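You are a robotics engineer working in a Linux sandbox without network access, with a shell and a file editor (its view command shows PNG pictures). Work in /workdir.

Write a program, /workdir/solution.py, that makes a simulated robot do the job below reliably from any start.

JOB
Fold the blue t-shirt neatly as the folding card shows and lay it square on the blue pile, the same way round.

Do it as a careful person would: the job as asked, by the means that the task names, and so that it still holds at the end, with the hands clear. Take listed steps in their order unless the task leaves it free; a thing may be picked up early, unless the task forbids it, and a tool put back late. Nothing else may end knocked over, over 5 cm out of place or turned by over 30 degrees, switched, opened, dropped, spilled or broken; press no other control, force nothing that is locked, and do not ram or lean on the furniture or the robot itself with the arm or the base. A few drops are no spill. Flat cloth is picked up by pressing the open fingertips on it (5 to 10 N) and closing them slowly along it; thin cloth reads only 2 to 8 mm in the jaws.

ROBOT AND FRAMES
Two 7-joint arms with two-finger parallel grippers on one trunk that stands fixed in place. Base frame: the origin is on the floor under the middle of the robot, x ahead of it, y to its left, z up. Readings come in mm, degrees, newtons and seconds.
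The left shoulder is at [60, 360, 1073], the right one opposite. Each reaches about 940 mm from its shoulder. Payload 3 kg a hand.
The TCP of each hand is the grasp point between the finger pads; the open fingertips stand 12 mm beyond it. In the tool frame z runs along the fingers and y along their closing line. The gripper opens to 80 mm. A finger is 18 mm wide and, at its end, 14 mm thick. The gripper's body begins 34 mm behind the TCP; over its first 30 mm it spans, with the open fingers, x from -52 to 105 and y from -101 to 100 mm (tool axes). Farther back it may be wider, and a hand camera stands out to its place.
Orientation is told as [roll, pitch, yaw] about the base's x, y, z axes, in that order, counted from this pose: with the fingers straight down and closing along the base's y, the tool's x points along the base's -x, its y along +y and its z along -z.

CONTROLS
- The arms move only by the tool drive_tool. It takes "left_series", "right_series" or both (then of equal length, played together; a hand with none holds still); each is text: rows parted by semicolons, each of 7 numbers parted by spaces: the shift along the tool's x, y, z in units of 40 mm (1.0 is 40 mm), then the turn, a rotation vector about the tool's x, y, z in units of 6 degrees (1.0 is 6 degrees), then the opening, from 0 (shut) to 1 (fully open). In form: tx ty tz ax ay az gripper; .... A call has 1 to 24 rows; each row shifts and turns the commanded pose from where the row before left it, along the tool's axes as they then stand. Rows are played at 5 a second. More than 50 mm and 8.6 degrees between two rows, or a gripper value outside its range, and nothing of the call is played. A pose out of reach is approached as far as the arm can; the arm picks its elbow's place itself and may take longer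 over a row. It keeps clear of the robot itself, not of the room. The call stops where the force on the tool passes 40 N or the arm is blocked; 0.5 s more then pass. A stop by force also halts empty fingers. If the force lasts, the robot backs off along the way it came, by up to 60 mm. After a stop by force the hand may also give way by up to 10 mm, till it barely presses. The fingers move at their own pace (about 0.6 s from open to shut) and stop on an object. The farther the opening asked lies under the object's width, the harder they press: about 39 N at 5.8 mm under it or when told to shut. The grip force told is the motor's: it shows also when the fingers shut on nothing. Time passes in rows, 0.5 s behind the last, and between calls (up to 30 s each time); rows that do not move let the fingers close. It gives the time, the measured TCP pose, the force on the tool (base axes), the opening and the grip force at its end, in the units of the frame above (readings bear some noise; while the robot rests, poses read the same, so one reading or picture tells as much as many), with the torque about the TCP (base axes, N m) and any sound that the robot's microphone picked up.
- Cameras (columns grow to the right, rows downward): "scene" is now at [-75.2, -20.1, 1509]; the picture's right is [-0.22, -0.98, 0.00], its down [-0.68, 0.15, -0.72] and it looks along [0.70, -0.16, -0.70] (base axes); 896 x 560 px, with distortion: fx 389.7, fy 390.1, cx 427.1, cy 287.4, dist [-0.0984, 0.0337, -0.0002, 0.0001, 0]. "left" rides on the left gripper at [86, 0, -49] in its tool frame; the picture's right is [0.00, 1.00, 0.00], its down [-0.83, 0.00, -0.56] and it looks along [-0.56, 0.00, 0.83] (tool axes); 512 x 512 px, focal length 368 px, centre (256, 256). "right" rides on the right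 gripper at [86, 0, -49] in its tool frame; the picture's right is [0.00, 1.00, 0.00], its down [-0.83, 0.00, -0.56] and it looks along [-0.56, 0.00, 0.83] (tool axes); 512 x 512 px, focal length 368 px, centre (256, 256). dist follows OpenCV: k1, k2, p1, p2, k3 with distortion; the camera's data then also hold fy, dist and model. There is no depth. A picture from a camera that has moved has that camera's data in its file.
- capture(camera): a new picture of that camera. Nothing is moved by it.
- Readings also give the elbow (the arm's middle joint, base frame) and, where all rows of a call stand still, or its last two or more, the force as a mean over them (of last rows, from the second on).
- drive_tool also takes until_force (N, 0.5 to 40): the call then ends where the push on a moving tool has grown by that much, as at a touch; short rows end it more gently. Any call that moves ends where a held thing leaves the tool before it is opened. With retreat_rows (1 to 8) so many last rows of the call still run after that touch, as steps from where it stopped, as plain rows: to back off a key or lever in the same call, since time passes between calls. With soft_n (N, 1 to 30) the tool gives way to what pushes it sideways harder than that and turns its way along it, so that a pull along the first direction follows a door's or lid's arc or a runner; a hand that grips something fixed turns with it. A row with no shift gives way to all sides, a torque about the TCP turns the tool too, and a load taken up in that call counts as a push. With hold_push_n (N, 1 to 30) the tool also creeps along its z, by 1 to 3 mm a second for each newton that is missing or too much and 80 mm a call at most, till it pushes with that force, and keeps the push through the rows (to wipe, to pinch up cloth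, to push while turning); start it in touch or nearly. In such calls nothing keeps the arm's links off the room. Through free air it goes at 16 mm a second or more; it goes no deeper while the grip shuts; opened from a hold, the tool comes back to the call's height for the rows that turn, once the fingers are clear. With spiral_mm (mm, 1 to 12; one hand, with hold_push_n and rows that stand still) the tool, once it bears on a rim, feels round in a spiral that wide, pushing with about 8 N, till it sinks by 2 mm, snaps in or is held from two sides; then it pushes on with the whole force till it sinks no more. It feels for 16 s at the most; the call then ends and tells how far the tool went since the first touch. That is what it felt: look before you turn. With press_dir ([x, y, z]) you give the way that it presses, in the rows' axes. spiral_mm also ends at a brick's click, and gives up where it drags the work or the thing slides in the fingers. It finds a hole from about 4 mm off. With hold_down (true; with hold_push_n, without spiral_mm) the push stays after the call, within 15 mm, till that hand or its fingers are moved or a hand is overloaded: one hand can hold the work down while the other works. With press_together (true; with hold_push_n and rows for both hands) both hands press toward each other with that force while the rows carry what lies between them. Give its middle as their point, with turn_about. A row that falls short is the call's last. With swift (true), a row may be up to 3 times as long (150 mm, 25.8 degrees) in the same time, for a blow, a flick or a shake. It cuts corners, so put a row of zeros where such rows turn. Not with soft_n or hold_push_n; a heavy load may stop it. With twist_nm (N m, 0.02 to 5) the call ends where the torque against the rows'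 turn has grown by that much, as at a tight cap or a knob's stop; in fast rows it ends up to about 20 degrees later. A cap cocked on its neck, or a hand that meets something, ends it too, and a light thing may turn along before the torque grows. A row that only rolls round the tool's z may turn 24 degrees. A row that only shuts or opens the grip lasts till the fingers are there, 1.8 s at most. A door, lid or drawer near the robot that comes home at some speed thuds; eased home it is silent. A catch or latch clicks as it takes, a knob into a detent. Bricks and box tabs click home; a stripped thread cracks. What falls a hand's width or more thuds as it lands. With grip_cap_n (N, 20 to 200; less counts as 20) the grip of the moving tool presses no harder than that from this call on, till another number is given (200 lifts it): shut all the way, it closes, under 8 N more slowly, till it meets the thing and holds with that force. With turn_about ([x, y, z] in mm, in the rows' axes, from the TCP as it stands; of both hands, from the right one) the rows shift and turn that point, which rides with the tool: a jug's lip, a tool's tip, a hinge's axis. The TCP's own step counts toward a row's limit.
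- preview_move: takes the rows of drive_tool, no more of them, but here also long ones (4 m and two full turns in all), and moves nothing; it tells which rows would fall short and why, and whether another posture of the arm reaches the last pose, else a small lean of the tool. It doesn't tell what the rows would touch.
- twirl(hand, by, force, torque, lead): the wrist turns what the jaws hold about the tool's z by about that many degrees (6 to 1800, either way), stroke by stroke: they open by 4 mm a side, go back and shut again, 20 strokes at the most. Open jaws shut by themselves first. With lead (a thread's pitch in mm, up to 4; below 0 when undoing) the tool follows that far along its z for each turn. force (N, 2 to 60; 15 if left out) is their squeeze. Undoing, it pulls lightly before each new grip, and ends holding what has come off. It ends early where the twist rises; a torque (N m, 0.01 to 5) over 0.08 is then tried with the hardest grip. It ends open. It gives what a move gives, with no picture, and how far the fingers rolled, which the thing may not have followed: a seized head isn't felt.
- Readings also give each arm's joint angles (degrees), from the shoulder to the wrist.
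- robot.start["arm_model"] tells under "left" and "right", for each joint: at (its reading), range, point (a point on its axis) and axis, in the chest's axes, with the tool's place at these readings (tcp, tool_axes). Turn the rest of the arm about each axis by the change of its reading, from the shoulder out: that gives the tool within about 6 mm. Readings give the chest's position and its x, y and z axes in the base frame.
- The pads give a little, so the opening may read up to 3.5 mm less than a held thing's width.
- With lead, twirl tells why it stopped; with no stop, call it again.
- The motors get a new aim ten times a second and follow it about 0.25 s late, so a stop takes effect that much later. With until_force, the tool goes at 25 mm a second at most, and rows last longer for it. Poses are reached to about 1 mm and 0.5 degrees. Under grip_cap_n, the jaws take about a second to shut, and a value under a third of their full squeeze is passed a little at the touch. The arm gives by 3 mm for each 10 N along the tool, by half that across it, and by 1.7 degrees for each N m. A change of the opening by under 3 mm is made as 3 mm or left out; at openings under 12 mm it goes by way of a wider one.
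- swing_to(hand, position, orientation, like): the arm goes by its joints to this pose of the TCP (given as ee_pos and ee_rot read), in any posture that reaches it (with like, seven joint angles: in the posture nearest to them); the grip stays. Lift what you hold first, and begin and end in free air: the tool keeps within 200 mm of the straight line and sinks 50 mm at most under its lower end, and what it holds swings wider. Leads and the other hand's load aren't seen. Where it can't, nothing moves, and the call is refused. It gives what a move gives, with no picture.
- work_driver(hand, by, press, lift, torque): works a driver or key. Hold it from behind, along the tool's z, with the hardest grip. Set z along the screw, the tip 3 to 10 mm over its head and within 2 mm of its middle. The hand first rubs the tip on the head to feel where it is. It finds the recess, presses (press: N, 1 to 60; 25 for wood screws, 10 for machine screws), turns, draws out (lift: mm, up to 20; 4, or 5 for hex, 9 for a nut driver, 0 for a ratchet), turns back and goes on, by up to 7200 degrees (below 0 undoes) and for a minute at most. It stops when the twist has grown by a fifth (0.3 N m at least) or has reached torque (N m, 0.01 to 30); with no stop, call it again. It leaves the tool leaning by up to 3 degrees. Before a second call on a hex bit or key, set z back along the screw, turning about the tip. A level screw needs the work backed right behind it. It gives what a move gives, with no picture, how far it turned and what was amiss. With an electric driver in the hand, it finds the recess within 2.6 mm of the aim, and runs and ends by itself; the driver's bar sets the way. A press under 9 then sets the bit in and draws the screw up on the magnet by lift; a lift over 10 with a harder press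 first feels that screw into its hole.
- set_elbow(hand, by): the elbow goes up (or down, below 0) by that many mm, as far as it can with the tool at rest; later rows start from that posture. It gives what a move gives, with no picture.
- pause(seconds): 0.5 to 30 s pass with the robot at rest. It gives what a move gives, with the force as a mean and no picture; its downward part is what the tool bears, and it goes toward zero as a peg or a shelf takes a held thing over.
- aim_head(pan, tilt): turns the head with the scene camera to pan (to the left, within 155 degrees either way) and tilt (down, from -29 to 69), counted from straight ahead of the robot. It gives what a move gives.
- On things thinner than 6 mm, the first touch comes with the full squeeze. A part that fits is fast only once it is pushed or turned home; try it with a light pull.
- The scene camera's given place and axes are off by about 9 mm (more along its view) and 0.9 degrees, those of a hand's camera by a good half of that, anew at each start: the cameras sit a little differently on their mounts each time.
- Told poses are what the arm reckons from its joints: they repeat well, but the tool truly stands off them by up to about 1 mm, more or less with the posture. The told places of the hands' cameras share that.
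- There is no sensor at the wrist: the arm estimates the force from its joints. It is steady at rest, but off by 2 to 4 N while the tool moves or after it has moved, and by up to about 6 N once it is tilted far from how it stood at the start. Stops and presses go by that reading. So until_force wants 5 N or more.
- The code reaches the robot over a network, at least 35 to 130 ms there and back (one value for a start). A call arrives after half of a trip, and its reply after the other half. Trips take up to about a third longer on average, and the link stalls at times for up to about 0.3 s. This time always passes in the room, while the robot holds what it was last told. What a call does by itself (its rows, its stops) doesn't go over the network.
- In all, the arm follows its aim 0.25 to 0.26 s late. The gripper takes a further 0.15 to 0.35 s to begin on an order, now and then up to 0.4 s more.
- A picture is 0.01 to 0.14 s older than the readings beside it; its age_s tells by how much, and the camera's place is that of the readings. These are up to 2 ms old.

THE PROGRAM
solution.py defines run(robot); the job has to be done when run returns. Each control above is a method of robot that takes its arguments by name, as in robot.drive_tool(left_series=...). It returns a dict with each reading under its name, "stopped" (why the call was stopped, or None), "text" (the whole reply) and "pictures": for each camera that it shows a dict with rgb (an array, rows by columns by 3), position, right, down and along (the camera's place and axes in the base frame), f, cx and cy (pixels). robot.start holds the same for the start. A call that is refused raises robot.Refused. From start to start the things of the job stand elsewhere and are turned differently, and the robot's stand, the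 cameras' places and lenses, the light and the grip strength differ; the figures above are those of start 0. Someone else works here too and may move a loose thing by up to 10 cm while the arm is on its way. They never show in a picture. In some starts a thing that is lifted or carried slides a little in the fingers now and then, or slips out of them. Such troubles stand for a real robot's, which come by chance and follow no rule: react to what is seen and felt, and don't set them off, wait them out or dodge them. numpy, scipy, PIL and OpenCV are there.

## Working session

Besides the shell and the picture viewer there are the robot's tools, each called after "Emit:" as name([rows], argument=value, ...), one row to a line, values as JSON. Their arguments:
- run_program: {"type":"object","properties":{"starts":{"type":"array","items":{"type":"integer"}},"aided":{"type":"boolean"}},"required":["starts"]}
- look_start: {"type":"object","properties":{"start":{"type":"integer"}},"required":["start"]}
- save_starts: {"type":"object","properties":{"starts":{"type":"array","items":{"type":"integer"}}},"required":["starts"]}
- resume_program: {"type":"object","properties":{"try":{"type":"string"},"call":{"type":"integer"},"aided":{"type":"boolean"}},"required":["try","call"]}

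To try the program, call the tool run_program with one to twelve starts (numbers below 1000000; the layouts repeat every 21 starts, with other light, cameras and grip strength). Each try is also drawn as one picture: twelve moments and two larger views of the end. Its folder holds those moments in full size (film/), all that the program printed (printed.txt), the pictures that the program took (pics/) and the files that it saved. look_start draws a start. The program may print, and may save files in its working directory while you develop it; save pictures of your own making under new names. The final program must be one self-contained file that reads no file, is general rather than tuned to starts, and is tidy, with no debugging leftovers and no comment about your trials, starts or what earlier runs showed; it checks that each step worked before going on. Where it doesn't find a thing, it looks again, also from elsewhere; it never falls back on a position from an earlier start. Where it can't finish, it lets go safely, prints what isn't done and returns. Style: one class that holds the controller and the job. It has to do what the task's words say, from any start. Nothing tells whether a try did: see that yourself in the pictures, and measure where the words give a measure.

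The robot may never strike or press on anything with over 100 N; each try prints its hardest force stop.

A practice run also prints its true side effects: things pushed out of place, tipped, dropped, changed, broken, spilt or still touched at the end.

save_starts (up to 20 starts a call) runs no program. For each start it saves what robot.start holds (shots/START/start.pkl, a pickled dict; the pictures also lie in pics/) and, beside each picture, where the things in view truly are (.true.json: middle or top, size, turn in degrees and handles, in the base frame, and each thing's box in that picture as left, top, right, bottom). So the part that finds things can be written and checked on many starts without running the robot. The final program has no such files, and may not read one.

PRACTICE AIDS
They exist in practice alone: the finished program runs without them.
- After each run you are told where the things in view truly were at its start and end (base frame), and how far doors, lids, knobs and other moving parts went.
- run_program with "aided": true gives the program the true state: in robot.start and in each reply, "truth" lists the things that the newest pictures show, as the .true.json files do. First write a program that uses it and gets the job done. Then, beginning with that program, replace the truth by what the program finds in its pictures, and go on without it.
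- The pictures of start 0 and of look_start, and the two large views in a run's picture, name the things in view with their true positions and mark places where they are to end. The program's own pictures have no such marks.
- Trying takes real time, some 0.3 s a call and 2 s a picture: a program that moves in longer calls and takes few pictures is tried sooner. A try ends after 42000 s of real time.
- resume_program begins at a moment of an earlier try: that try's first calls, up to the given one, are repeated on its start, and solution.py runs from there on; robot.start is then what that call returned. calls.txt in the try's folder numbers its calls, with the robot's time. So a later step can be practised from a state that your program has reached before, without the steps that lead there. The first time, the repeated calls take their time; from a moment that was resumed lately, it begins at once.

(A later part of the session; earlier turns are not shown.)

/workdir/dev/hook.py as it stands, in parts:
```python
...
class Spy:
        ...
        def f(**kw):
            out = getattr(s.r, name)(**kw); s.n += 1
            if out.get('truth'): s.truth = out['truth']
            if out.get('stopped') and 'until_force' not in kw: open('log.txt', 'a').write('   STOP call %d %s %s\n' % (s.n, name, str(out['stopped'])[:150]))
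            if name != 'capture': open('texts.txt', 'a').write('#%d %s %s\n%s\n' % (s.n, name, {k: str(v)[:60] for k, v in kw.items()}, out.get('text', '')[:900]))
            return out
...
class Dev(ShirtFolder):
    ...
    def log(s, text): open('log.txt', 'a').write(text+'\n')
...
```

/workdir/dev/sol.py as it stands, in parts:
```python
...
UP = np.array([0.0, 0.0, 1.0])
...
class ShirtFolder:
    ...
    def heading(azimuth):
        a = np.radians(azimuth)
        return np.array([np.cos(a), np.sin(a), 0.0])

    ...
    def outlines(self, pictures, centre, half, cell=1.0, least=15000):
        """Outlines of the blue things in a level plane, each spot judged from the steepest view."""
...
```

View /workdir/pics/a.jpg

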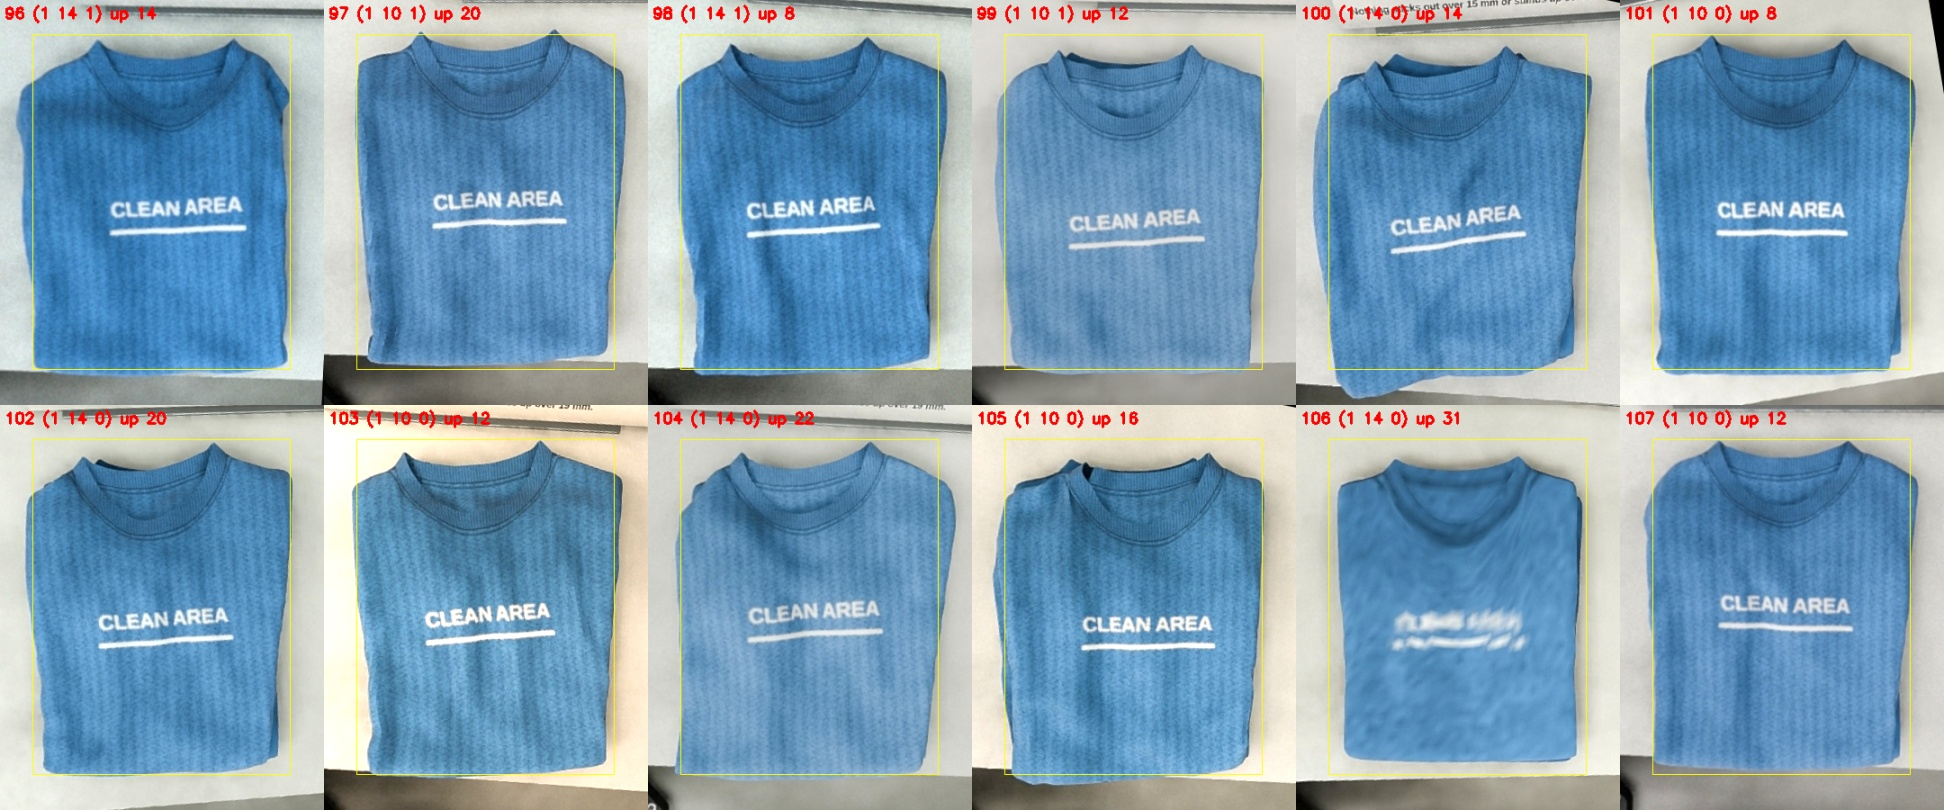

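View /workdir/pics/b.jpg

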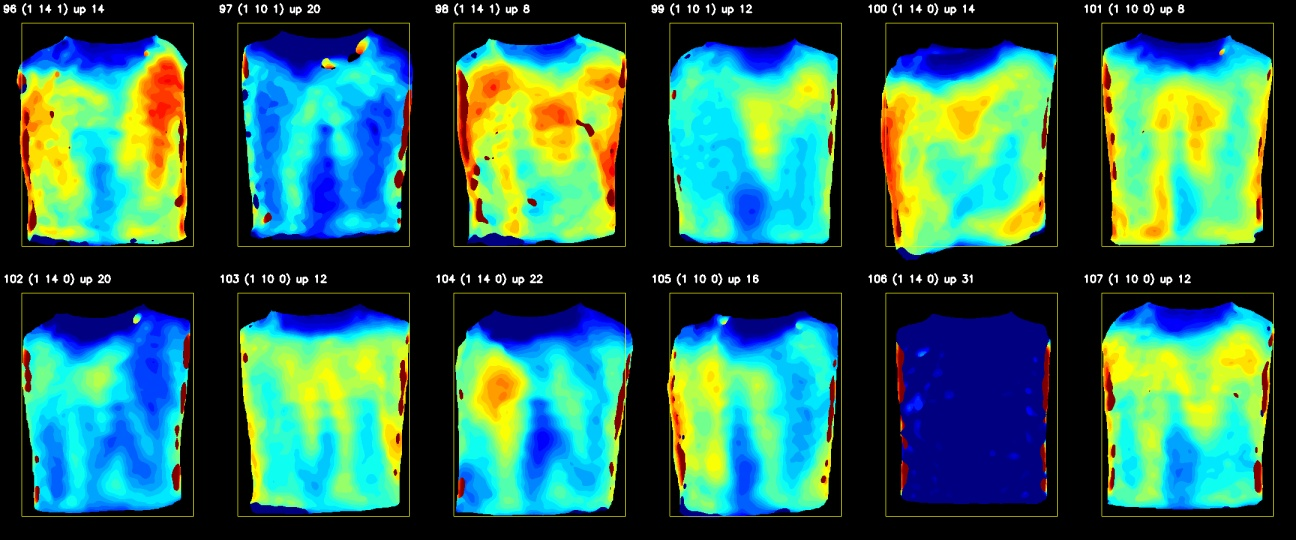

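```bash
cd /workdir; ls runs/037_start100/v | grep jpg | tr '\n' ' '; echo; sed -n '/== spread_and_fold/,/== lay_on/p' runs/037_start100/log.txt | sed 's/ J\[[^ ]*//' | cut -c1-230; cat dev/s.py | head -40
```

```text
002_getready_scene.jpg 004_getready_left.jpg 005_getready_right.jpg 007_getready_left.jpg 008_getready_right.jpg 010_getready_left.jpg 011_getready_right.jpg 013_getready_left.jpg 014_getready_right.jpg 016_getready_left.jpg 017_getready_right.jpg 019_getready_left.jpg 020_getready_right.jpg 025_spreadandfold_left.jpg 026_spreadandfold_right.jpg 028_spreadandfold_right.jpg 032_pinched_left.jpg 033_pinched_right.jpg 041_foldfarside_left.jpg 042_foldfarside_right.jpg 046_pinched_left.jpg 047_pinched_right.jpg 056_foldhem_left.jpg 057_foldhem_right.jpg 062_pinched_right.jpg 068_pinched_left.jpg 078_fetchpile_right.jpg 080_fetchpile_right.jpg 082_fetchpile_right.jpg 084_fetchpile_right.jpg 092_fetchpile_right.jpg 094_fetchpile_right.jpg 096_layonpile_left.jpg 097_layonpile_right.jpg 102_pinched_right.jpg 108_pinched_left.jpg 117_checkstack_right.jpg 119_checkstack_right.jpg 128_returnpile_right.jpg 130_returnpile_right.jpg 132_findpile_right.jpg 134_findpile_right.jpg 136_final_right.jpg 
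39 == spread_and_fold t45.1 L[671,283,882] w24.3 R[796,-251,880] w23.9 own[[693,313,752],[903,265,742],[693,-173,741],[799,-256,764]] neck[720,-311,742] o0.53 top786 box[[848,-286,754],[913,272,742],[586,300,755],[591,-316,755]] @
   found ((([793.3, 121.1]), ([ 632.7, -185.2]), 17.617764578969226), 6.216158379578178)
42 viewed t47.1 L[667,189,1121] w80.2 R[666,-200,1122] w79.4 own[[693,313,752],[903,265,742],[693,-173,741],[799,-256,764]] neck[720,-311,742] o0.53 top786 @16:52
43 over t49.6 L[599,282,759] w36.1 R[603,-300,760] w36.5 F1,-1 @16:53
44 pressed t50.6 L[598,284,758] w36.1 R[605,-299,756] w36.5 F1,2 @16:53
47 pinched t52.6 L[599,283,757] w4.2 R[604,-299,756] w3.4 F6,4 @16:54
48 firmed t54.4 L[598,284,760] w4.6 R[604,-299,758] w3.8 F-0,-2 @16:55
49 peeled t57.7 L[872,331,1269] w4.2 R[871,-288,1270] w3.4 F[1,-1,-2][-3,2,-2] own[[908,353,1183],[852,347,936],[874,-174,781],[916,-204,1070]] neck[888,-306,1140] o0.14 top1273 @16:57
50 dragged back t61.9 L[504,331,988] w4.2 R[505,-289,997] w3.4 own[[535,350,891],[649,348,742],[805,-169,741],[554,-206,791]] neck[532,-312,861] o0.44 top1000 @16:59
51 laid t64.9 L[801,318,766] w4.2 R[811,-277,764] w3.4 own[[749,343,742],[679,341,742],[809,-164,741],[629,-203,745]] neck[698,-306,742] o0.47 top775 @17:01
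52 opened t66.2 L[804,318,767] w24.3 R[813,-277,767] w23.6 own[[743,342,742],[678,341,741],[809,-164,741],[629,-202,745]] neck[693,-307,742] o0.47 top774 @17:02
53 == fold_far_side t68.5 L[843,318,882] w24.3 R[853,-277,882] w23.6 own[[737,342,742],[678,341,741],[812,-162,741],[632,-203,745]] neck[698,-308,742] o0.47 top772 box[[829,-293,759],[828,334,756],[575,336,742],[589,-317,741]] @17
   found {'left': (598.0, 283.3665308367183), 'right': (604.0, -298.6334691632817)}
57 viewed t72.2 L[665,231,1120] w80.2 R[666,-151,1121] w80.2 own[[737,342,742],[678,341,741],[812,-162,741],[632,-203,745]] neck[698,-308,742] o0.47 top772 @17:03
59 over t76.9 L[690,301,1001] w63.8 R[604,30,759] w63.8 F-0,-0 @17:03
60 pressed t77.9 L[690,301,1002] w63.8 R[606,31,758] w63.8 F-0,9 @17:04
62 pinched t81.2 L[690,301,1002] w63.8 R[607,32,758] w6.5 F-0,8 @17:07
63 firmed t82.3 L[690,301,1001] w63.8 R[607,31,759] w6.5 F0,3 @17:07
65 over t85.9 L[760,41,759] w63.8 R[601,31,764] w6.5 F3,-1 @17:10
66 pressed t86.9 L[761,41,758] w63.8 R[600,31,764] w6.5 F6,-1 @17:11
68 pinched t90.5 L[761,41,758] w8.0 R[600,31,764] w6.5 F8,-1 @17:15
69 firmed t92.2 L[760,41,759] w8.4 R[600,31,764] w6.5 F2,-1 @17:16
70 lifted t94.8 L[757,96,1144] w8.0 R[598,91,1146] w6.1 F[0,-1,-1][-1,1,-2] own[[767,115,847],[648,116,836],[752,101,893],[658,83,883]] neck[666,71,806] o0.07 top1159 @17:18
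71 laid t99.3 L[754,42,778] w8.0 R[596,41,777] w6.1 own[[759,315,746],[625,329,744],[733,276,750],[660,268,746]] neck[669,336,742] o0.25 top793 @17:22
72 opened t100.8 L[754,39,778] w23.9 R[596,40,776] w23.9 own[[759,315,746],[625,329,744],[733,276,750],[660,268,746]] neck[669,336,742] o0.26 top795 @17:23
73 == fold_hem t102.5 L[754,1,894] w23.9 R[594,2,891] w23.9 own[[759,313,746],[626,329,744],[734,274,750],[660,267,746]] neck[669,335,742] o0.27 top782 box[[805,17,747],[839,303,752],[540,318,712],[559,20,760]] @17:24
   found (([759.8,  41.7]), ([608.2,  30.4]), 4.260908283532473, 244.0, 28.790389083591034)
89 dragged t125.4 L[500,451,1100] w23.9 R[669,-239,787] w79.0 own[[759,313,746],[626,329,744],[734,274,750],[660,267,746]] neck[669,335,742] o0.27 top782 F[0,-5,14] folded blue [683,-251,767]/-70.0 folded blue [687,-261,749]/-73.0
94 == fetch_pile t129.3 L[501,451,1099] w23.9 R[654,-198,1137] w80.2 own[[759,313,746],[626,329,744],[734,274,750],[660,267,746]] neck[669,335,742] o0.27 top782 box[[805,17,747],[839,303,752],[540,318,712],[559,20,760]] F[2,1,-2] 
   found ((([ 761.1, -671.5]), 2.9737308025360107, 352.6673240662311, 282.81346203517955), (([ 680.8, -251.9]), 20.008113861083984, 357.47335263790137, 286.3821138730148))
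97 viewed t131.5 L[666,289,1120] w80.2 R[666,1,1122] w80.2 own[[759,313,746],[626,329,744],[734,274,750],[660,267,746]] neck[669,335,742] o0.27 top782 @17:25
99 over t135.6 L[684,278,1001] w63.8 R[599,15,763] w63.8 F-1,-0 @17:26
100 pressed t136.6 L[684,278,1001] w63.8 R[600,16,759] w64.2 F-1,7 @17:26
102 pinched t139.4 L[684,278,1001] w63.8 R[602,17,761] w8.0 F-1,8 @17:28
103 firmed t140.5 L[684,278,1001] w63.8 R[601,16,762] w6.8 F-1,2 @17:28
105 over t143.8 L[754,17,761] w64.2 R[596,14,766] w6.5 F1,-0 @17:30
106 pressed t144.9 L[755,17,758] w64.2 R[596,14,766] w6.5 F6,-0 @17:31
108 pinched t148.0 L[756,16,760] w8.4 R[596,14,767] w6.5 F8,-0 @17:33
109 firmed t149.1 L[755,17,762] w8.7 R[596,14,766] w6.5 F4,-0 @17:33
110 lifted t151.7 L[754,70,1129] w8.4 R[596,62,1131] w6.5 F[0,0,-1][-1,1,-2] own[[759,75,856],[634,64,823],[730,81,872],[673,50,884]] neck[692,48,802] o0.06 top1161 @17:35
111 carried t155.4 L[733,-145,1179] w8.0 R[787,-296,1179] w6.1 own[[746,-166,908],[767,-254,868],[718,-205,910],[765,-222,939]] neck[744,-223,861] o0.07 top1207 @17:38
112 laid t158.9 L[522,-224,815] w8.4 R[568,-376,813] w6.1 own[[747,-147,788],[840,-266,788],[770,-195,788],[754,-221,794]] neck[838,-192,781] o0.28 top846 @17:41
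113 opened t160.2 L[521,-226,814] w24.3 R[568,-377,813] w23.9 own[[747,-146,788],[840,-266,788],[770,-195,788],[755,-221,794]] neck[838,-192,781] o0.28 top842 @17:42
   found (([754. ,  18.2]), ([602.,  16.]), 0.8356948500871799, 255.0, 27.384559910951218)
Traceback (most recent call last):
  File "solution.py", line 980, in logged
    try: step()
         ~~~~^^
  File "solution.py", line 837, in lay_on_pile
    self.check_stack()
    ~~~~~~~~~~~~~~~~^^
  File "solution.py", line 987, in check_stack
    s.log('   found '+repr(s.found).replace('array', '').replace('np.float64', '').replace('\n', '')); s.tag = s.stage = 'checkstack'; super().check_stack()
                                                                                                                                       ~~~~~~~~~~~~~~~~~~~^^
  File "solution.py", line 848, in check_stack
    raise self.Failed("the shirt does not lie within the pile's edges")
<run_path>.ShirtFolder.Failed: the shirt does not lie within the pile's edges

121 == lay_on_pile FAILED t170.4 L[500,450,1102] w24.3 R[667,-210,1137] w79.8 own[[723,-139,794],[832,-264,788],[758,-192,786],[733,-220,795]] neck[811,-184,781] o0.30 top815 box[[870,-344,783],[714,-56,764],[438,-219,790],[558,-4
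"""s.py runglob pattern[,pattern] [cols] [H] [x0,x1,y0,y1,z]: sheet of my saved pictures (v/*.jpg)"""
import sys; sys.path.insert(0,'/workdir/dev')
from tl import *
def loadv(f):
    p=pickle.load(open(f[:-4]+'.cam','rb')); p['rgb']=cv2.imread(f[:-4]+'.jpg')[...,::-1].copy()
    h,w=p['rgb'].shape[:2]; p['free']=np.unpackbits(p['free'])[:h*w].reshape(h,w); return p
def runs(a):
    return sorted(sum([glob.glob('/workdir/runs/'+b+'*' if '_' not in b else '/workdir/runs/'+b) for b in a.split(',')],[]),key=lambda d:(d.split('/')[-1][:3],int(d.split('start')[-1].split('_')[0])))
def mosaic(ps,box,H):
    res=(box[1]-box[0])/H; xs=np.arange(box[1],box[0],-res); ys=np.arange(box[3],box[2],-res)
    X,Y=np.meshgrid(xs,ys,indexing='ij'); P=np.stack([X,Y,np.full_like(X,box[4])],-1)
    best=np.zeros(X.shape); out=np.zeros(X.shape+(3,),np.uint8)
    for p in ps:
        uv=project(p,P).astype(np.float32); r=p['position']-P; st=r[...,2]/np.linalg.norm(r,axis=-1)*cv2.remap(p['free'],uv,None,cv2.INTER_NEAREST)
        im=top(p,*box,res=res); im=cv2.convertScaleAbs(im,alpha=150/np.percentile(p['rgb'],80)); out[st>best]=im[st>best]; best=np.maximum(best,st)
    return out
if __name__=='__main__':
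    a=sys.argv[1:]+[None]*5; H=int(a[3] or 300); ims=[]
    for d in runs(a[0]):
        for pat in a[1].split(','):
            join='+' in pat; pat=pat.replace('+',''); idx=None
            if '@' in pat: pat,idx=pat.split('@')
            fs=sorted(glob.glob(d+'/v/*'+pat+'*.jpg'))
            groups=[fs[i:i+2] for i in range(0,len(fs),2)] if join else [[f] for f in fs]
            if idx is not None: groups=groups[int(idx):][:1]
            if not groups: ims.append(np.zeros((9,9,3),np.uint8))
            for g in groups:
                f=g[0]
                if a[4]: im=mosaic([loadv(f) for f in g],[float(v) for v in a[4].split(',')],H)
                else:
                    im=cv2.imread(f); c=[int(v) for v in os.environ.get('C','30,480,150,780').split(',')]
                    im=im[c[0]:c[1],c[2]:c[3]] if 'scene' in f else im[::-1,::-1]
                    im=cv2.convertScaleAbs(cv2.resize(im,None,fx=H/im.shape[0],fy=H/im.shape[0],interpolation=cv2.INTER_AREA),alpha=1.2)
                cv2.putText(im,d.split('start')[-1]+' '+os.path.basename(f)[:-4],(3,H-6),0,.45,(0,255,255),1); ims.append(im)
    sheet(ims,min(int(a[2] or 4),len(ims)),'/workdir/pics/'+os.environ.get('O','a')+'.jpg')
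```

View /workdir/runs/037_start100/film.png

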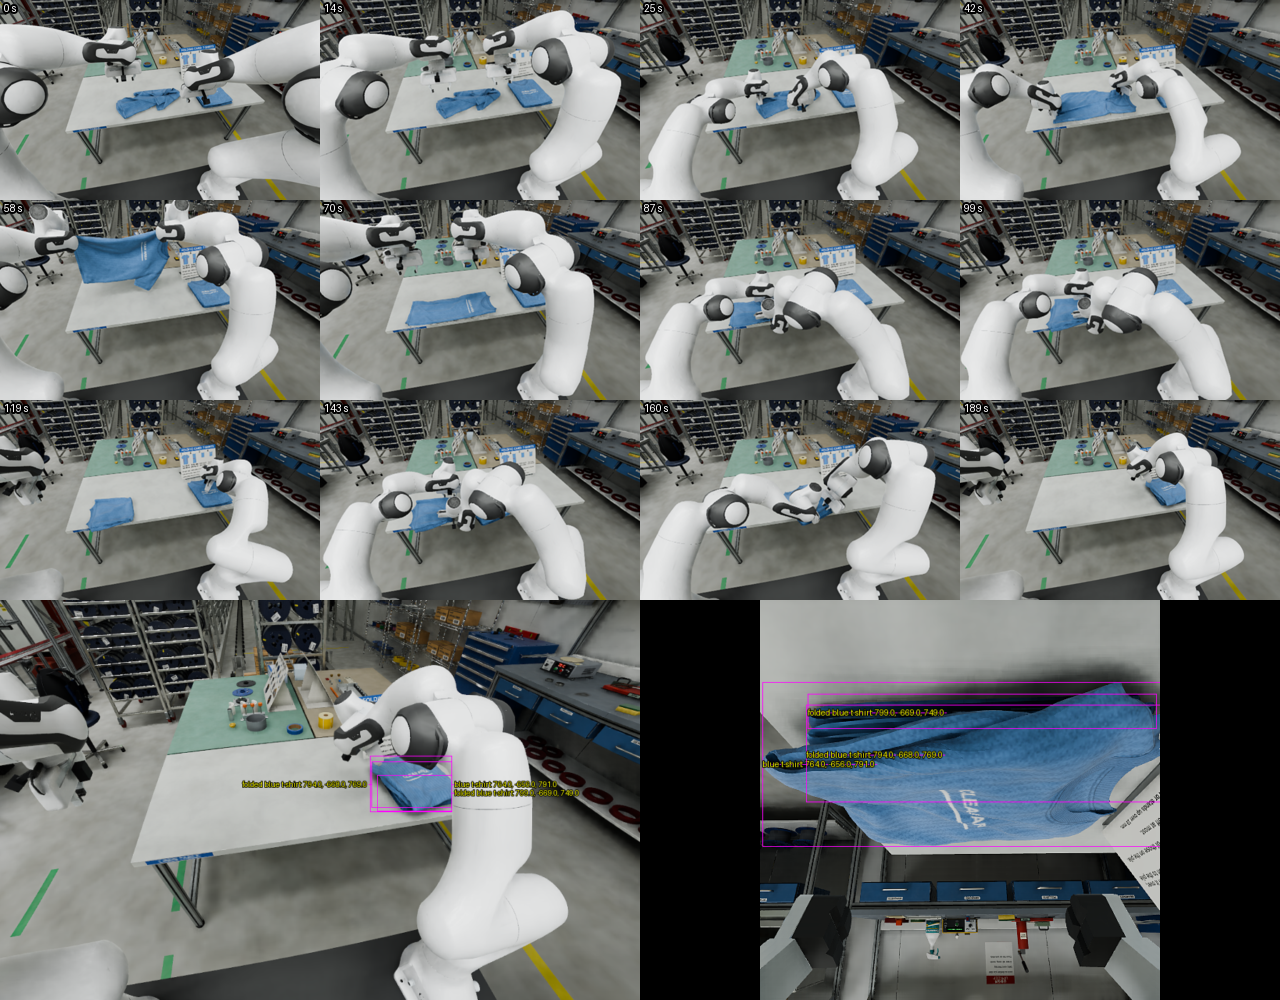

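```bash
cd /workdir; python dev/s.py 037 'foldhem+@0' 3 260 520,900,-380,400,750; O=b python dev/s.py 037 'layonpile+@0' 6 300 490,890,-40,400,754; for d in runs/037_start*; do echo -n "${d##*start} "; grep -A1 -E "== fold_hem" $d/log.txt | grep found | head -1 | tr -d '\n'; grep -B6 "== lay_on" $d/log.txt | grep "found" | head -1; grep -E "^edge" $d/log.txt | tr -d '\n'; echo; done 2>&1 | cut -c1-220
```

```text
100    found (([759.8,  41.7]), ([608.2,  30.4]), 4.260908283532473, 244.0, 28.790389083591034)    s.log('   found '+repr(s.found).replace('array', '').replace('np.float64', '').replace('\n', '')); s.tag = s.stage = 'che
edge 558.0 table 740.7
101    found (([760.4,  33.2]), ([603.6,  25.3]), 2.868744330660253, 255.0, 27.74453668862948)   found (([751.5,  16.4]), ([598.5,  18.8]), -0.9226425915488146, 259.0, 26.600885892211757)
edge 558.5 table 740.5
102    found (([705.8,  25.4]), ([554.2,  14.6]), 4.106737153506886, 249.0, 22.3336826578053)   found (([736. ,  16.7]), ([584.,  12.]), 1.776612577371027, 250.0, 23.41229757439744)
edge 509.0 table 740.5
103    found (([767.4,  17.8]), ([609.1,  11.2]), 2.4099094908061827, 256.5, 28.985374608588902)   found (([757.4,  13.9]), ([605.6,  21.1]), -2.6930335543188177, 258.0, 28.193112989353622)
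edge 560.5 table 739.8
104    found (([735. ,  33.2]), ([571.5,  15.2]), 6.294049361062534, 262.5, 22.3336826578053)   found (([735.9,  26.5]), ([571.1,  20.4]), 2.1285060047912445, 271.0, 22.3336826578053)
edge 510.0 table 740.4
105    found (([765.4,  58. ]), ([610.6,  49.6]), 3.1065126606264366, 253.0, 29.339246733815646)   found (([756.5,  11.7]), ([602.5,  11.3]), 0.142269929515027, 260.0, 27.495140226657973)
edge 560.5 table 740.8
106    found ([295., 601.])edge 560.0 table 740.3
107    found (([726.5,  27.6]), ([557.6,  21.9]), 1.9480122330705414, 267.0, 22.3336826578053)   found (([744.2, -38.4]), ([571.8, -23.8]), -4.862476082038698, 279.0, 22.3336826578053)
edge 508.5 table 740.0
96    found (([731. ,  27.6]), ([556. ,  24.6]), 0.9755089743262602, 273.0, 22.3336826578053)edge 509.0 table 740.5
97    found (([770.4,  22.6]), ([606.6,  15.1]), 2.60765223813086, 262.0, 28.419976106983963)edge 559.5 table 739.9
98    found (([768. ,  29.6]), ([609.1,  23.9]), 2.0293375927288966, 257.0, 28.98034666871576)edge 559.0 table 740.4
99    found (([722.9,  23.5]), ([559.1,  15.8]), 2.6839144861012154, 262.0, 22.3336826578053)edge 510.0 table 740.6
```

View /workdir/pics/a.jpg

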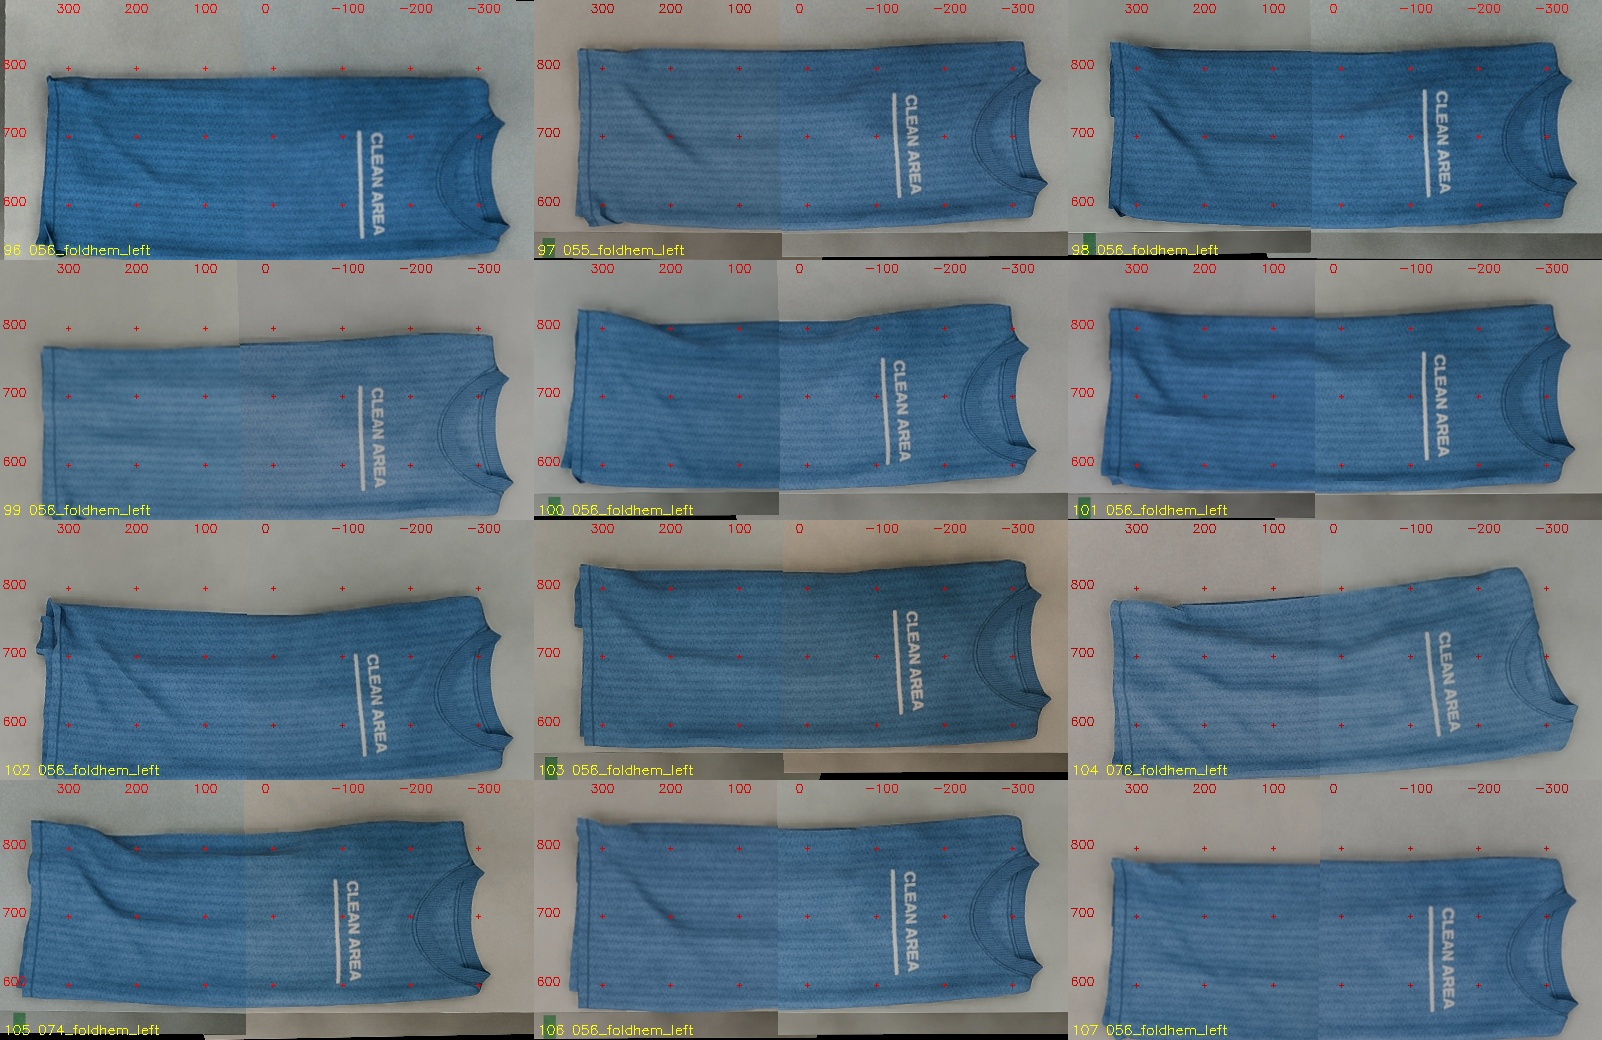

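View /workdir/pics/b.jpg

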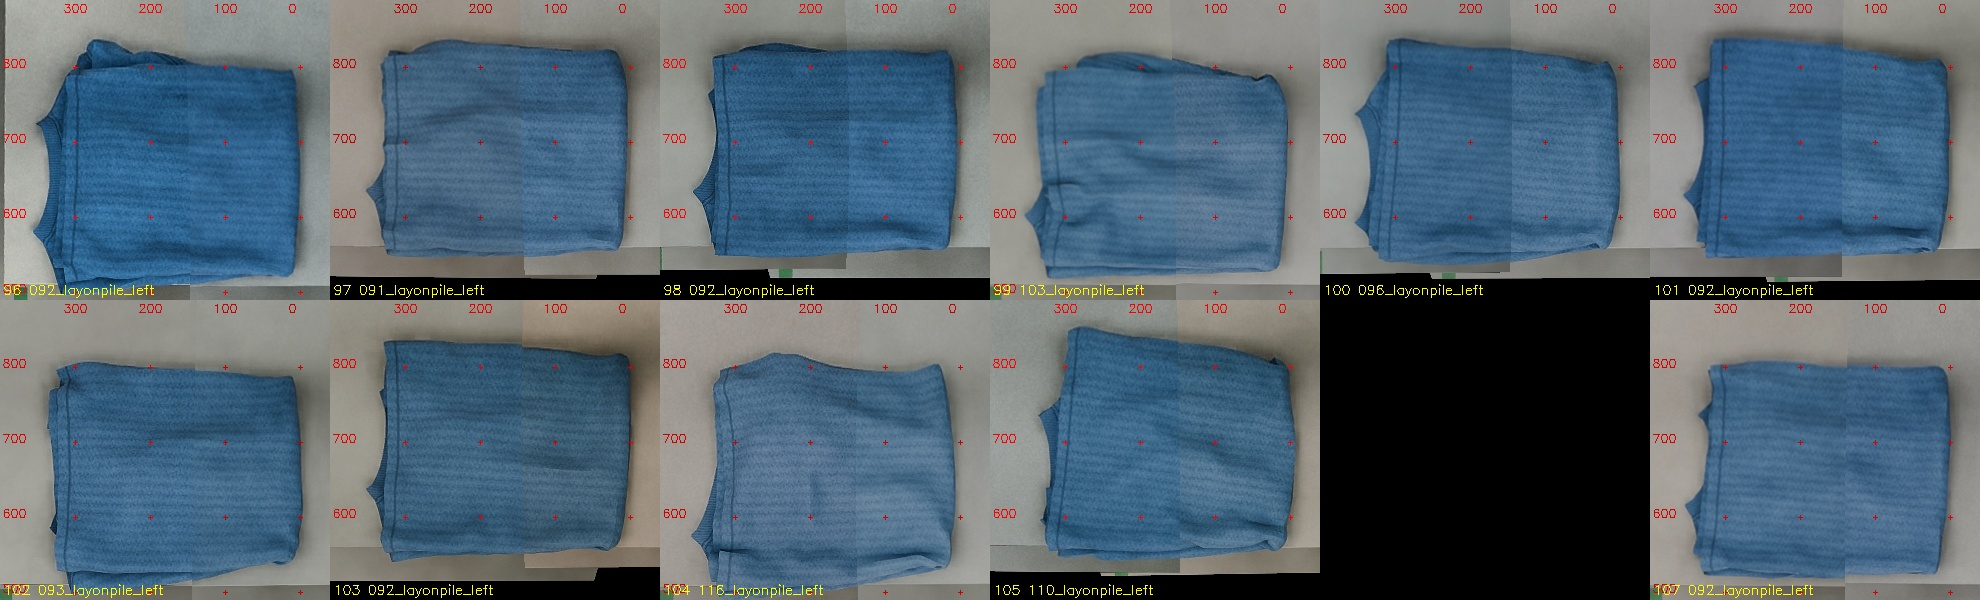

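```bash
cd /workdir; cat > dev/lg.py <<'EOF'
"""how far the shirt moves while the hands let go on the pile"""
import sys,glob,re,numpy as np
for b in sys.argv[1:]:
  for d in sorted(glob.glob('runs/%s_start*'%b),key=lambda d:int(d.split('start')[1])):
    L=open(d+'/log.txt').read().split('\n')
    i=[k for k,l in enumerate(L) if '== lay_on_pile' in l]
    if not i: continue
    i=i[0]; o=[l for l in L[:i] if ' opened ' in l][-1]; la=[l for l in L[:i] if ' laid ' in l][-1]; e=L[i]
    g=lambda l:(np.array(eval(re.search(r'own(\S+)',l).group(1))),np.array(eval(re.search(r'neck(\S+)',l).group(1))),int(re.search(r'top(\d+)',l).group(1)))
    A=np.array([[.94,.342,0],[-.342,.94,0]])
    a,b_=g(o),g(e)
    print(d[5:],'hemL',((b_[0][0]-a[0][0])@A.T).round(),'hemR',((b_[0][1]-a[0][1])@A.T).round(),'neck',((b_[1]-a[1])@A.T).round(),'top',g(la)[2],a[2],b_[2],re.findall(r'[LR]\[[^ ]*\] w[\d.]+',la)[:2])
EOF
python dev/lg.py 034 036 037; grep -A22 -E "^#11[34] " runs/037_start100/texts.txt | cut -c1-200
```

```text
034_start60 hemL [0. 0.] hemR [0. 0.] neck [0. 0.] top 841 842 823 ['L[464,-209,814] w8.0', 'R[506,-378,813] w7.0']
034_start61 hemL [0. 0.] hemR [0. 0.] neck [0. 0.] top 838 835 814 ['L[519,-207,815] w7.4', 'R[569,-393,814] w7.4']
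034_start62 hemL [0. 0.] hemR [-1.  0.] neck [0. 0.] top 836 832 827 ['L[460,-206,813] w7.8', 'R[515,-380,812] w6.1']
034_start63 hemL [0. 0.] hemR [0. 0.] neck [0. 0.] top 840 838 818 ['L[517,-212,813] w7.3', 'R[565,-375,812] w7.0']
034_start64 hemL [0. 0.] hemR [-1.  0.] neck [0. 0.] top 837 835 818 ['L[512,-212,814] w6.2', 'R[565,-385,813] w5.9']
034_start66 hemL [-1.  1.] hemR [0. 0.] neck [-2.  2.] top 840 832 819 ['L[522,-220,814] w7.0', 'R[570,-384,815] w7.0']
034_start67 hemL [0. 0.] hemR [0. 0.] neck [0. 0.] top 837 837 822 ['L[513,-214,813] w7.4', 'R[560,-375,812] w6.8']
034_start68 hemL [-2.  2.] hemR [-1.  0.] neck [-3.  1.] top 839 836 819 ['L[470,-222,814] w7.0', 'R[511,-374,814] w6.4']
034_start69 hemL [0. 0.] hemR [0. 0.] neck [-1.  0.] top 837 838 821 ['L[518,-215,813] w7.6', 'R[567,-381,813] w7.0']
034_start70 hemL [0. 0.] hemR [-1.  0.] neck [0. 0.] top 840 842 820 ['L[468,-215,814] w6.8', 'R[518,-385,813] w6.2']
034_start71 hemL [0. 0.] hemR [0. 0.] neck [0. 0.] top 840 839 815 ['L[521,-206,813] w7.2', 'R[562,-382,814] w6.8']
036_start72 hemL [0. 0.] hemR [0. 0.] neck [0. 0.] top 840 839 816 ['L[467,-204,815] w7.0', 'R[520,-384,814] w6.8']
036_start73 hemL [0. 0.] hemR [0. 0.] neck [-1.  0.] top 832 829 824 ['L[474,-223,814] w10.1', 'R[533,-386,813] w7.2']
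036_start74 hemL [0. 0.] hemR [0. 0.] neck [0. 0.] top 842 839 820 ['L[472,-209,814] w7.1', 'R[500,-368,813] w7.1']
036_start75 hemL [0. 0.] hemR [0. 0.] neck [-1.  0.] top 839 841 820 ['L[460,-194,814] w7.3', 'R[508,-365,814] w6.4']
036_start76 hemL [0. 1.] hemR [-1.  0.] neck [-1.  1.] top 842 842 822 ['L[518,-211,816] w6.8', 'R[555,-376,816] w6.5']
036_start77 hemL [0. 0.] hemR [0. 0.] neck [0. 1.] top 839 840 821 ['L[522,-224,812] w7.8', 'R[565,-373,813] w6.7']
036_start78 hemL [0. 0.] hemR [0. 0.] neck [-1.  0.] top 840 838 822 ['L[468,-210,812] w7.0', 'R[514,-368,812] w6.2']
036_start79 hemL [0. 0.] hemR [0. 0.] neck [0. 0.] top 840 839 816 ['L[518,-212,812] w7.4', 'R[573,-378,811] w7.4']
036_start80 hemL [0. 0.] hemR [0. 0.] neck [0. 0.] top 841 841 820 ['L[513,-214,814] w7.3', 'R[564,-379,814] w7.0']
036_start81 hemL [0. 0.] hemR [0. 0.] neck [0. 0.] top 841 841 822 ['L[464,-199,815] w7.4', 'R[506,-372,814] w6.8']
036_start82 hemL [-4.  4.] hemR [0. 1.] neck [-5.  3.] top 840 838 824 ['L[526,-225,814] w8.1', 'R[570,-377,814] w7.5']
036_start83 hemL [-1.  0.] hemR [0. 0.] neck [-1.  0.] top 842 841 822 ['L[470,-223,814] w7.3', 'R[519,-372,813] w7.3']
037_start96 hemL [-0. -1.] hemR [-0. -1.] neck [-1. -1.] top 842 841 818 ['L[468,-219,815] w7.0', 'R[520,-386,812] w7.1']
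037_start97 hemL [2. 2.] hemR [ 5. -3.] neck [-3. -1.] top 840 838 821 ['L[523,-222,815] w7.2', 'R[568,-382,814] w7.0']
037_start98 hemL [1. 2.] hemR [ 2. -2.] neck [0. 0.] top 845 841 819 ['L[525,-233,816] w7.5', 'R[572,-386,813] w7.2']
037_start99 hemL [-0.  2.] hemR [-0. -1.] neck [-4.  3.] top 839 840 814 ['L[467,-217,812] w7.0', 'R[507,-375,813] w7.4']
037_start100 hemL [-20.  15.] hemR [-7.  5.] neck [-23.  17.] top 846 842 815 ['L[522,-224,815] w8.4', 'R[568,-376,813] w6.1']
037_start101 hemL [0. 0.] hemR [0. 0.] neck [ 1. -0.] top 844 843 822 ['L[514,-214,814] w7.1', 'R[558,-367,815] w7.1']
037_start102 hemL [ 2. -2.] hemR [-0. -1.] neck [-0. -1.] top 840 837 821 ['L[464,-214,814] w7.4', 'R[509,-364,814] w6.5']
037_start103 hemL [5. 3.] hemR [ 5. -1.] neck [2. 2.] top 843 840 823 ['L[529,-238,815] w7.4', 'R[575,-388,813] w6.9']
037_start104 hemL [0. 1.] hemR [ 1. -1.] neck [ 2. -2.] top 840 838 819 ['L[468,-218,815] w7.3', 'R[514,-377,815] w7.0']
037_start105 hemL [-7.  5.] hemR [-0. -1.] neck [-8.  3.] top 842 840 818 ['L[522,-222,816] w8.0', 'R[562,-379,811] w7.2']
037_start107 hemL [0. 0.] hemR [ 0. -2.] neck [-1. -2.] top 842 842 816 ['L[469,-216,814] w7.3', 'R[517,-390,814] w7.0']
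#113 drive_tool {'grip_cap_n': '200', 'left_series': '-0.0264 -0.0230 0.0151 0.0337 -0.0368 0.0333 0.3000', 'right_series': '0.0023 0.0008 -0.0078 0.0137 -0.0208 0.0118 0.3000'}
time: 160.2
left_ee_pos: [521.1, -226.2, 814.1]
left_ee_rot: [12.0, -1.4, -73.4]
left_force: [0.3, -0.6, -0.7]
left_moment: [0.03, 0.07, 0.1]
left_grip_width: 24.3
left_grip_force: 0.1
left_joint angles: [35.5, 54.9, 24.4, 78.6, -40.7, 50.1, 2.8]
left_elbow: [285.9, 156.9, 1193.1]
right_ee_pos: [567.7, -376.6, 813.0]
right_ee_rot: [-13.7, -27.0, 113.3]
right_force: [-1.6, -0.4, 0.6]
right_moment: [-0.14, 0.09, -0.02]
right_grip_width: 23.9
right_grip_force: 0.0
right_joint angles: [-16.5, 23.6, 8.8, 130.5, 46.5, 37.9, -158.6]
right_elbow: [256.0, -405.2, 1329.9]
left joints allow a turn about the tool's z of: [220.0, -150.0]
right joints allow a turn about the tool's z of: [280.0, -120.0]
chest position: [-0.1, 0.0, 1073.0]
chest axes: [[1.0, 0.0, 0.0], [0.0, 1.0, 0.0], [0.0, 0.0, 1.0]]
head pan, tilt: [-11.0, 44.7]
#114 drive_tool {'left_series': '-0.0027 -0.3668 -0.0779 0.0000 0.0000 0.0000 0.3000; -0.0039', 'right_series': '-0.0366 0.3666 -0.0702 0.0000 0.0000 0.0000 0.3000; -0.0593 '}
time: 162.6
left_ee_pos: [484.3, -237.8, 928.7]
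left_ee_rot: [12.0, -1.4, -73.4]
left_force: [-0.9, -0.5, -0.3]
left_moment: [-0.11, -0.16, 0.14]
left_grip_width: 24.3
left_grip_force: 0.0
left_joint angles: [34.4, 43.0, 29.8, 83.0, -36.9, 58.6, 2.9]
left_elbow: [257.9, 175.1, 1255.0]
right_ee_pos: [530.9, -388.1, 928.3]
right_ee_rot: [-13.7, -27.0, 113.3]
right_force: [-1.2, -0.2, 1.0]
right_moment: [-0.13, -0.09, -0.06]
right_grip_width: 23.9
right_grip_force: 0.0
right_joint angles: [-18.4, 3.3, 7.0, 138.5, 40.1, 49.7, -151.0]
right_elbow: [157.9, -382.0, 1384.0]
left joints allow a turn about the tool's z of: [220.0, -150.0]
right joints allow a turn about the tool's z of: [270.0, -50.0]
chest position: [-0.1, 0.0, 1073.0]
chest axes: [[1.0, 0.0, 0.0], [0.0, 1.0, 0.0], [0.0, 0.0, 1.0]]
head pan, tilt: [-11.0, 44.7]
```

```bash
cd /workdir; python dev/s.py 037_start100,037_start105,036_start82,034_start68,037_start101,037_start98 'pinched_left@-1' 3 420; grep -E "foldhem|layonpile" <(ls runs/037_start100/v) | head -0
```

```text
(no output)
```

View /workdir/pics/a.jpg

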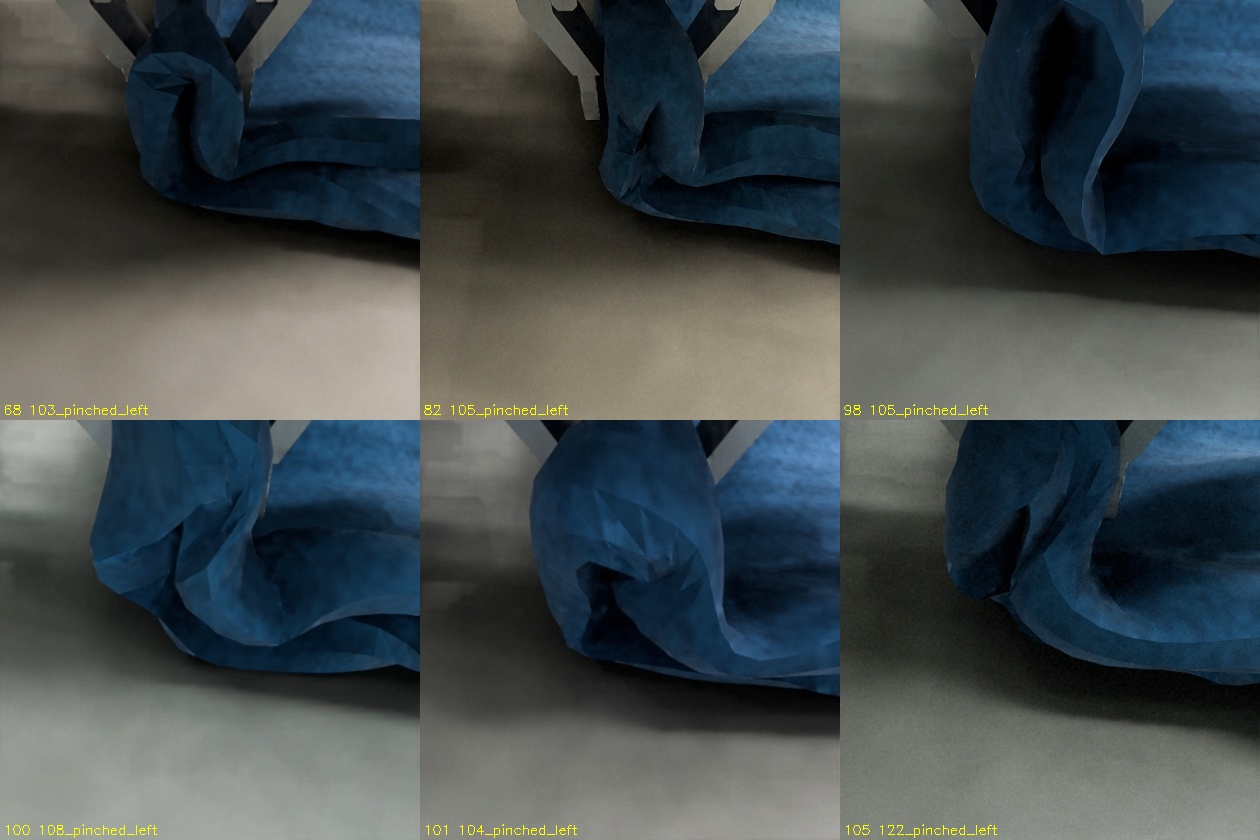

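```bash
cd /workdir
grep -h -o '{"name": "folded blue[^}]*}' shots/*/pics/*.true.json | head -3
cat > /tmp/m.py <<'EOF'
import os,sys,glob,pickle,cv2,re,numpy as np
exec(open('dev/sol.py').read())
def load(f):
    p=pickle.load(open(f[:-4]+'.cam','rb')); p['rgb']=cv2.imread(f)[...,::-1]; p['free']=np.unpackbits(p['free']).reshape(p['rgb'].shape[:2]); return p
s=ShirtFolder.__new__(ShirtFolder)
p=load(sorted(glob.glob('runs/037_start106/v/*findpile_right.jpg'))[-1]); pc=np.array([772,-670.]); yaw=-1
A=np.array([s.heading(yaw),s.heading(yaw+90),UP])
for z in (760,769,774,779):
    o=(s.outlines([p],np.array([*pc,z]),(250,220),least=50000)[0]-pc)@A[:2,:2].T
    print(z,o.min(0).round(),o.max(0).round(),'neck',o[abs(o[:,1])<10,0].max().round(),'shoulder',o[abs(abs(o[:,1])-125)<5,0].max().round())
print(p['position'])
EOF
python /tmp/m.py; sed -n 108,116p runs/037_start100/calls.txt | cut -c1-150; ls runs/037_start100/state11*; ls pics | head -40
```

```text
{"name": "folded blue t-shirt", "centre": [710.0, -654.0, 769.0], "size": [286.0, 372.0, 20.0], "yaw": -89.0, "tilt": 0, "foot_top_z": [760.0, 779.0]}
{"name": "folded blue t-shirt", "centre": [716.0, -662.0, 749.0], "size": [286.0, 372.0, 20.0], "yaw": -91.0, "tilt": 0, "foot_top_z": [736.0, 762.0]}
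{"name": "folded blue t-shirt", "centre": [710.0, -654.0, 769.0], "size": [286.0, 372.0, 20.0], "yaw": -89.0, "tilt": 0, "foot_top_z": [760.0, 779.0], "box": [0, 181, 210, 401]}
760 [-184. -146.] [179. 145.] neck 164.0 shoulder 155.0
769 [-180. -144.] [176. 141.] neck 161.0 shoulder 151.0
774 [-179. -143.] [173. 139.] neck 159.0 shoulder 149.0
779 [-177. -141.] [171. 138.] neck 157.0 shoulder 147.0
[ 757.63251638 -693.28530541 1219.57240061]
108 148.1 s capture
109 149.1 s drive_tool
110 151.7 s drive_tool
111 155.4 s drive_tool
112 158.9 s drive_tool
113 160.2 s drive_tool
114 162.6 s drive_tool
115 165.2 s drive_tool
116 166.4 s drive_tool
runs/037_start100/state110.pkl
runs/037_start100/state111.pkl
runs/037_start100/state112.pkl
runs/037_start100/state113.pkl
a.jpg
all0.jpg
all1.jpg
b.jpg
c.jpg
d.jpg
```

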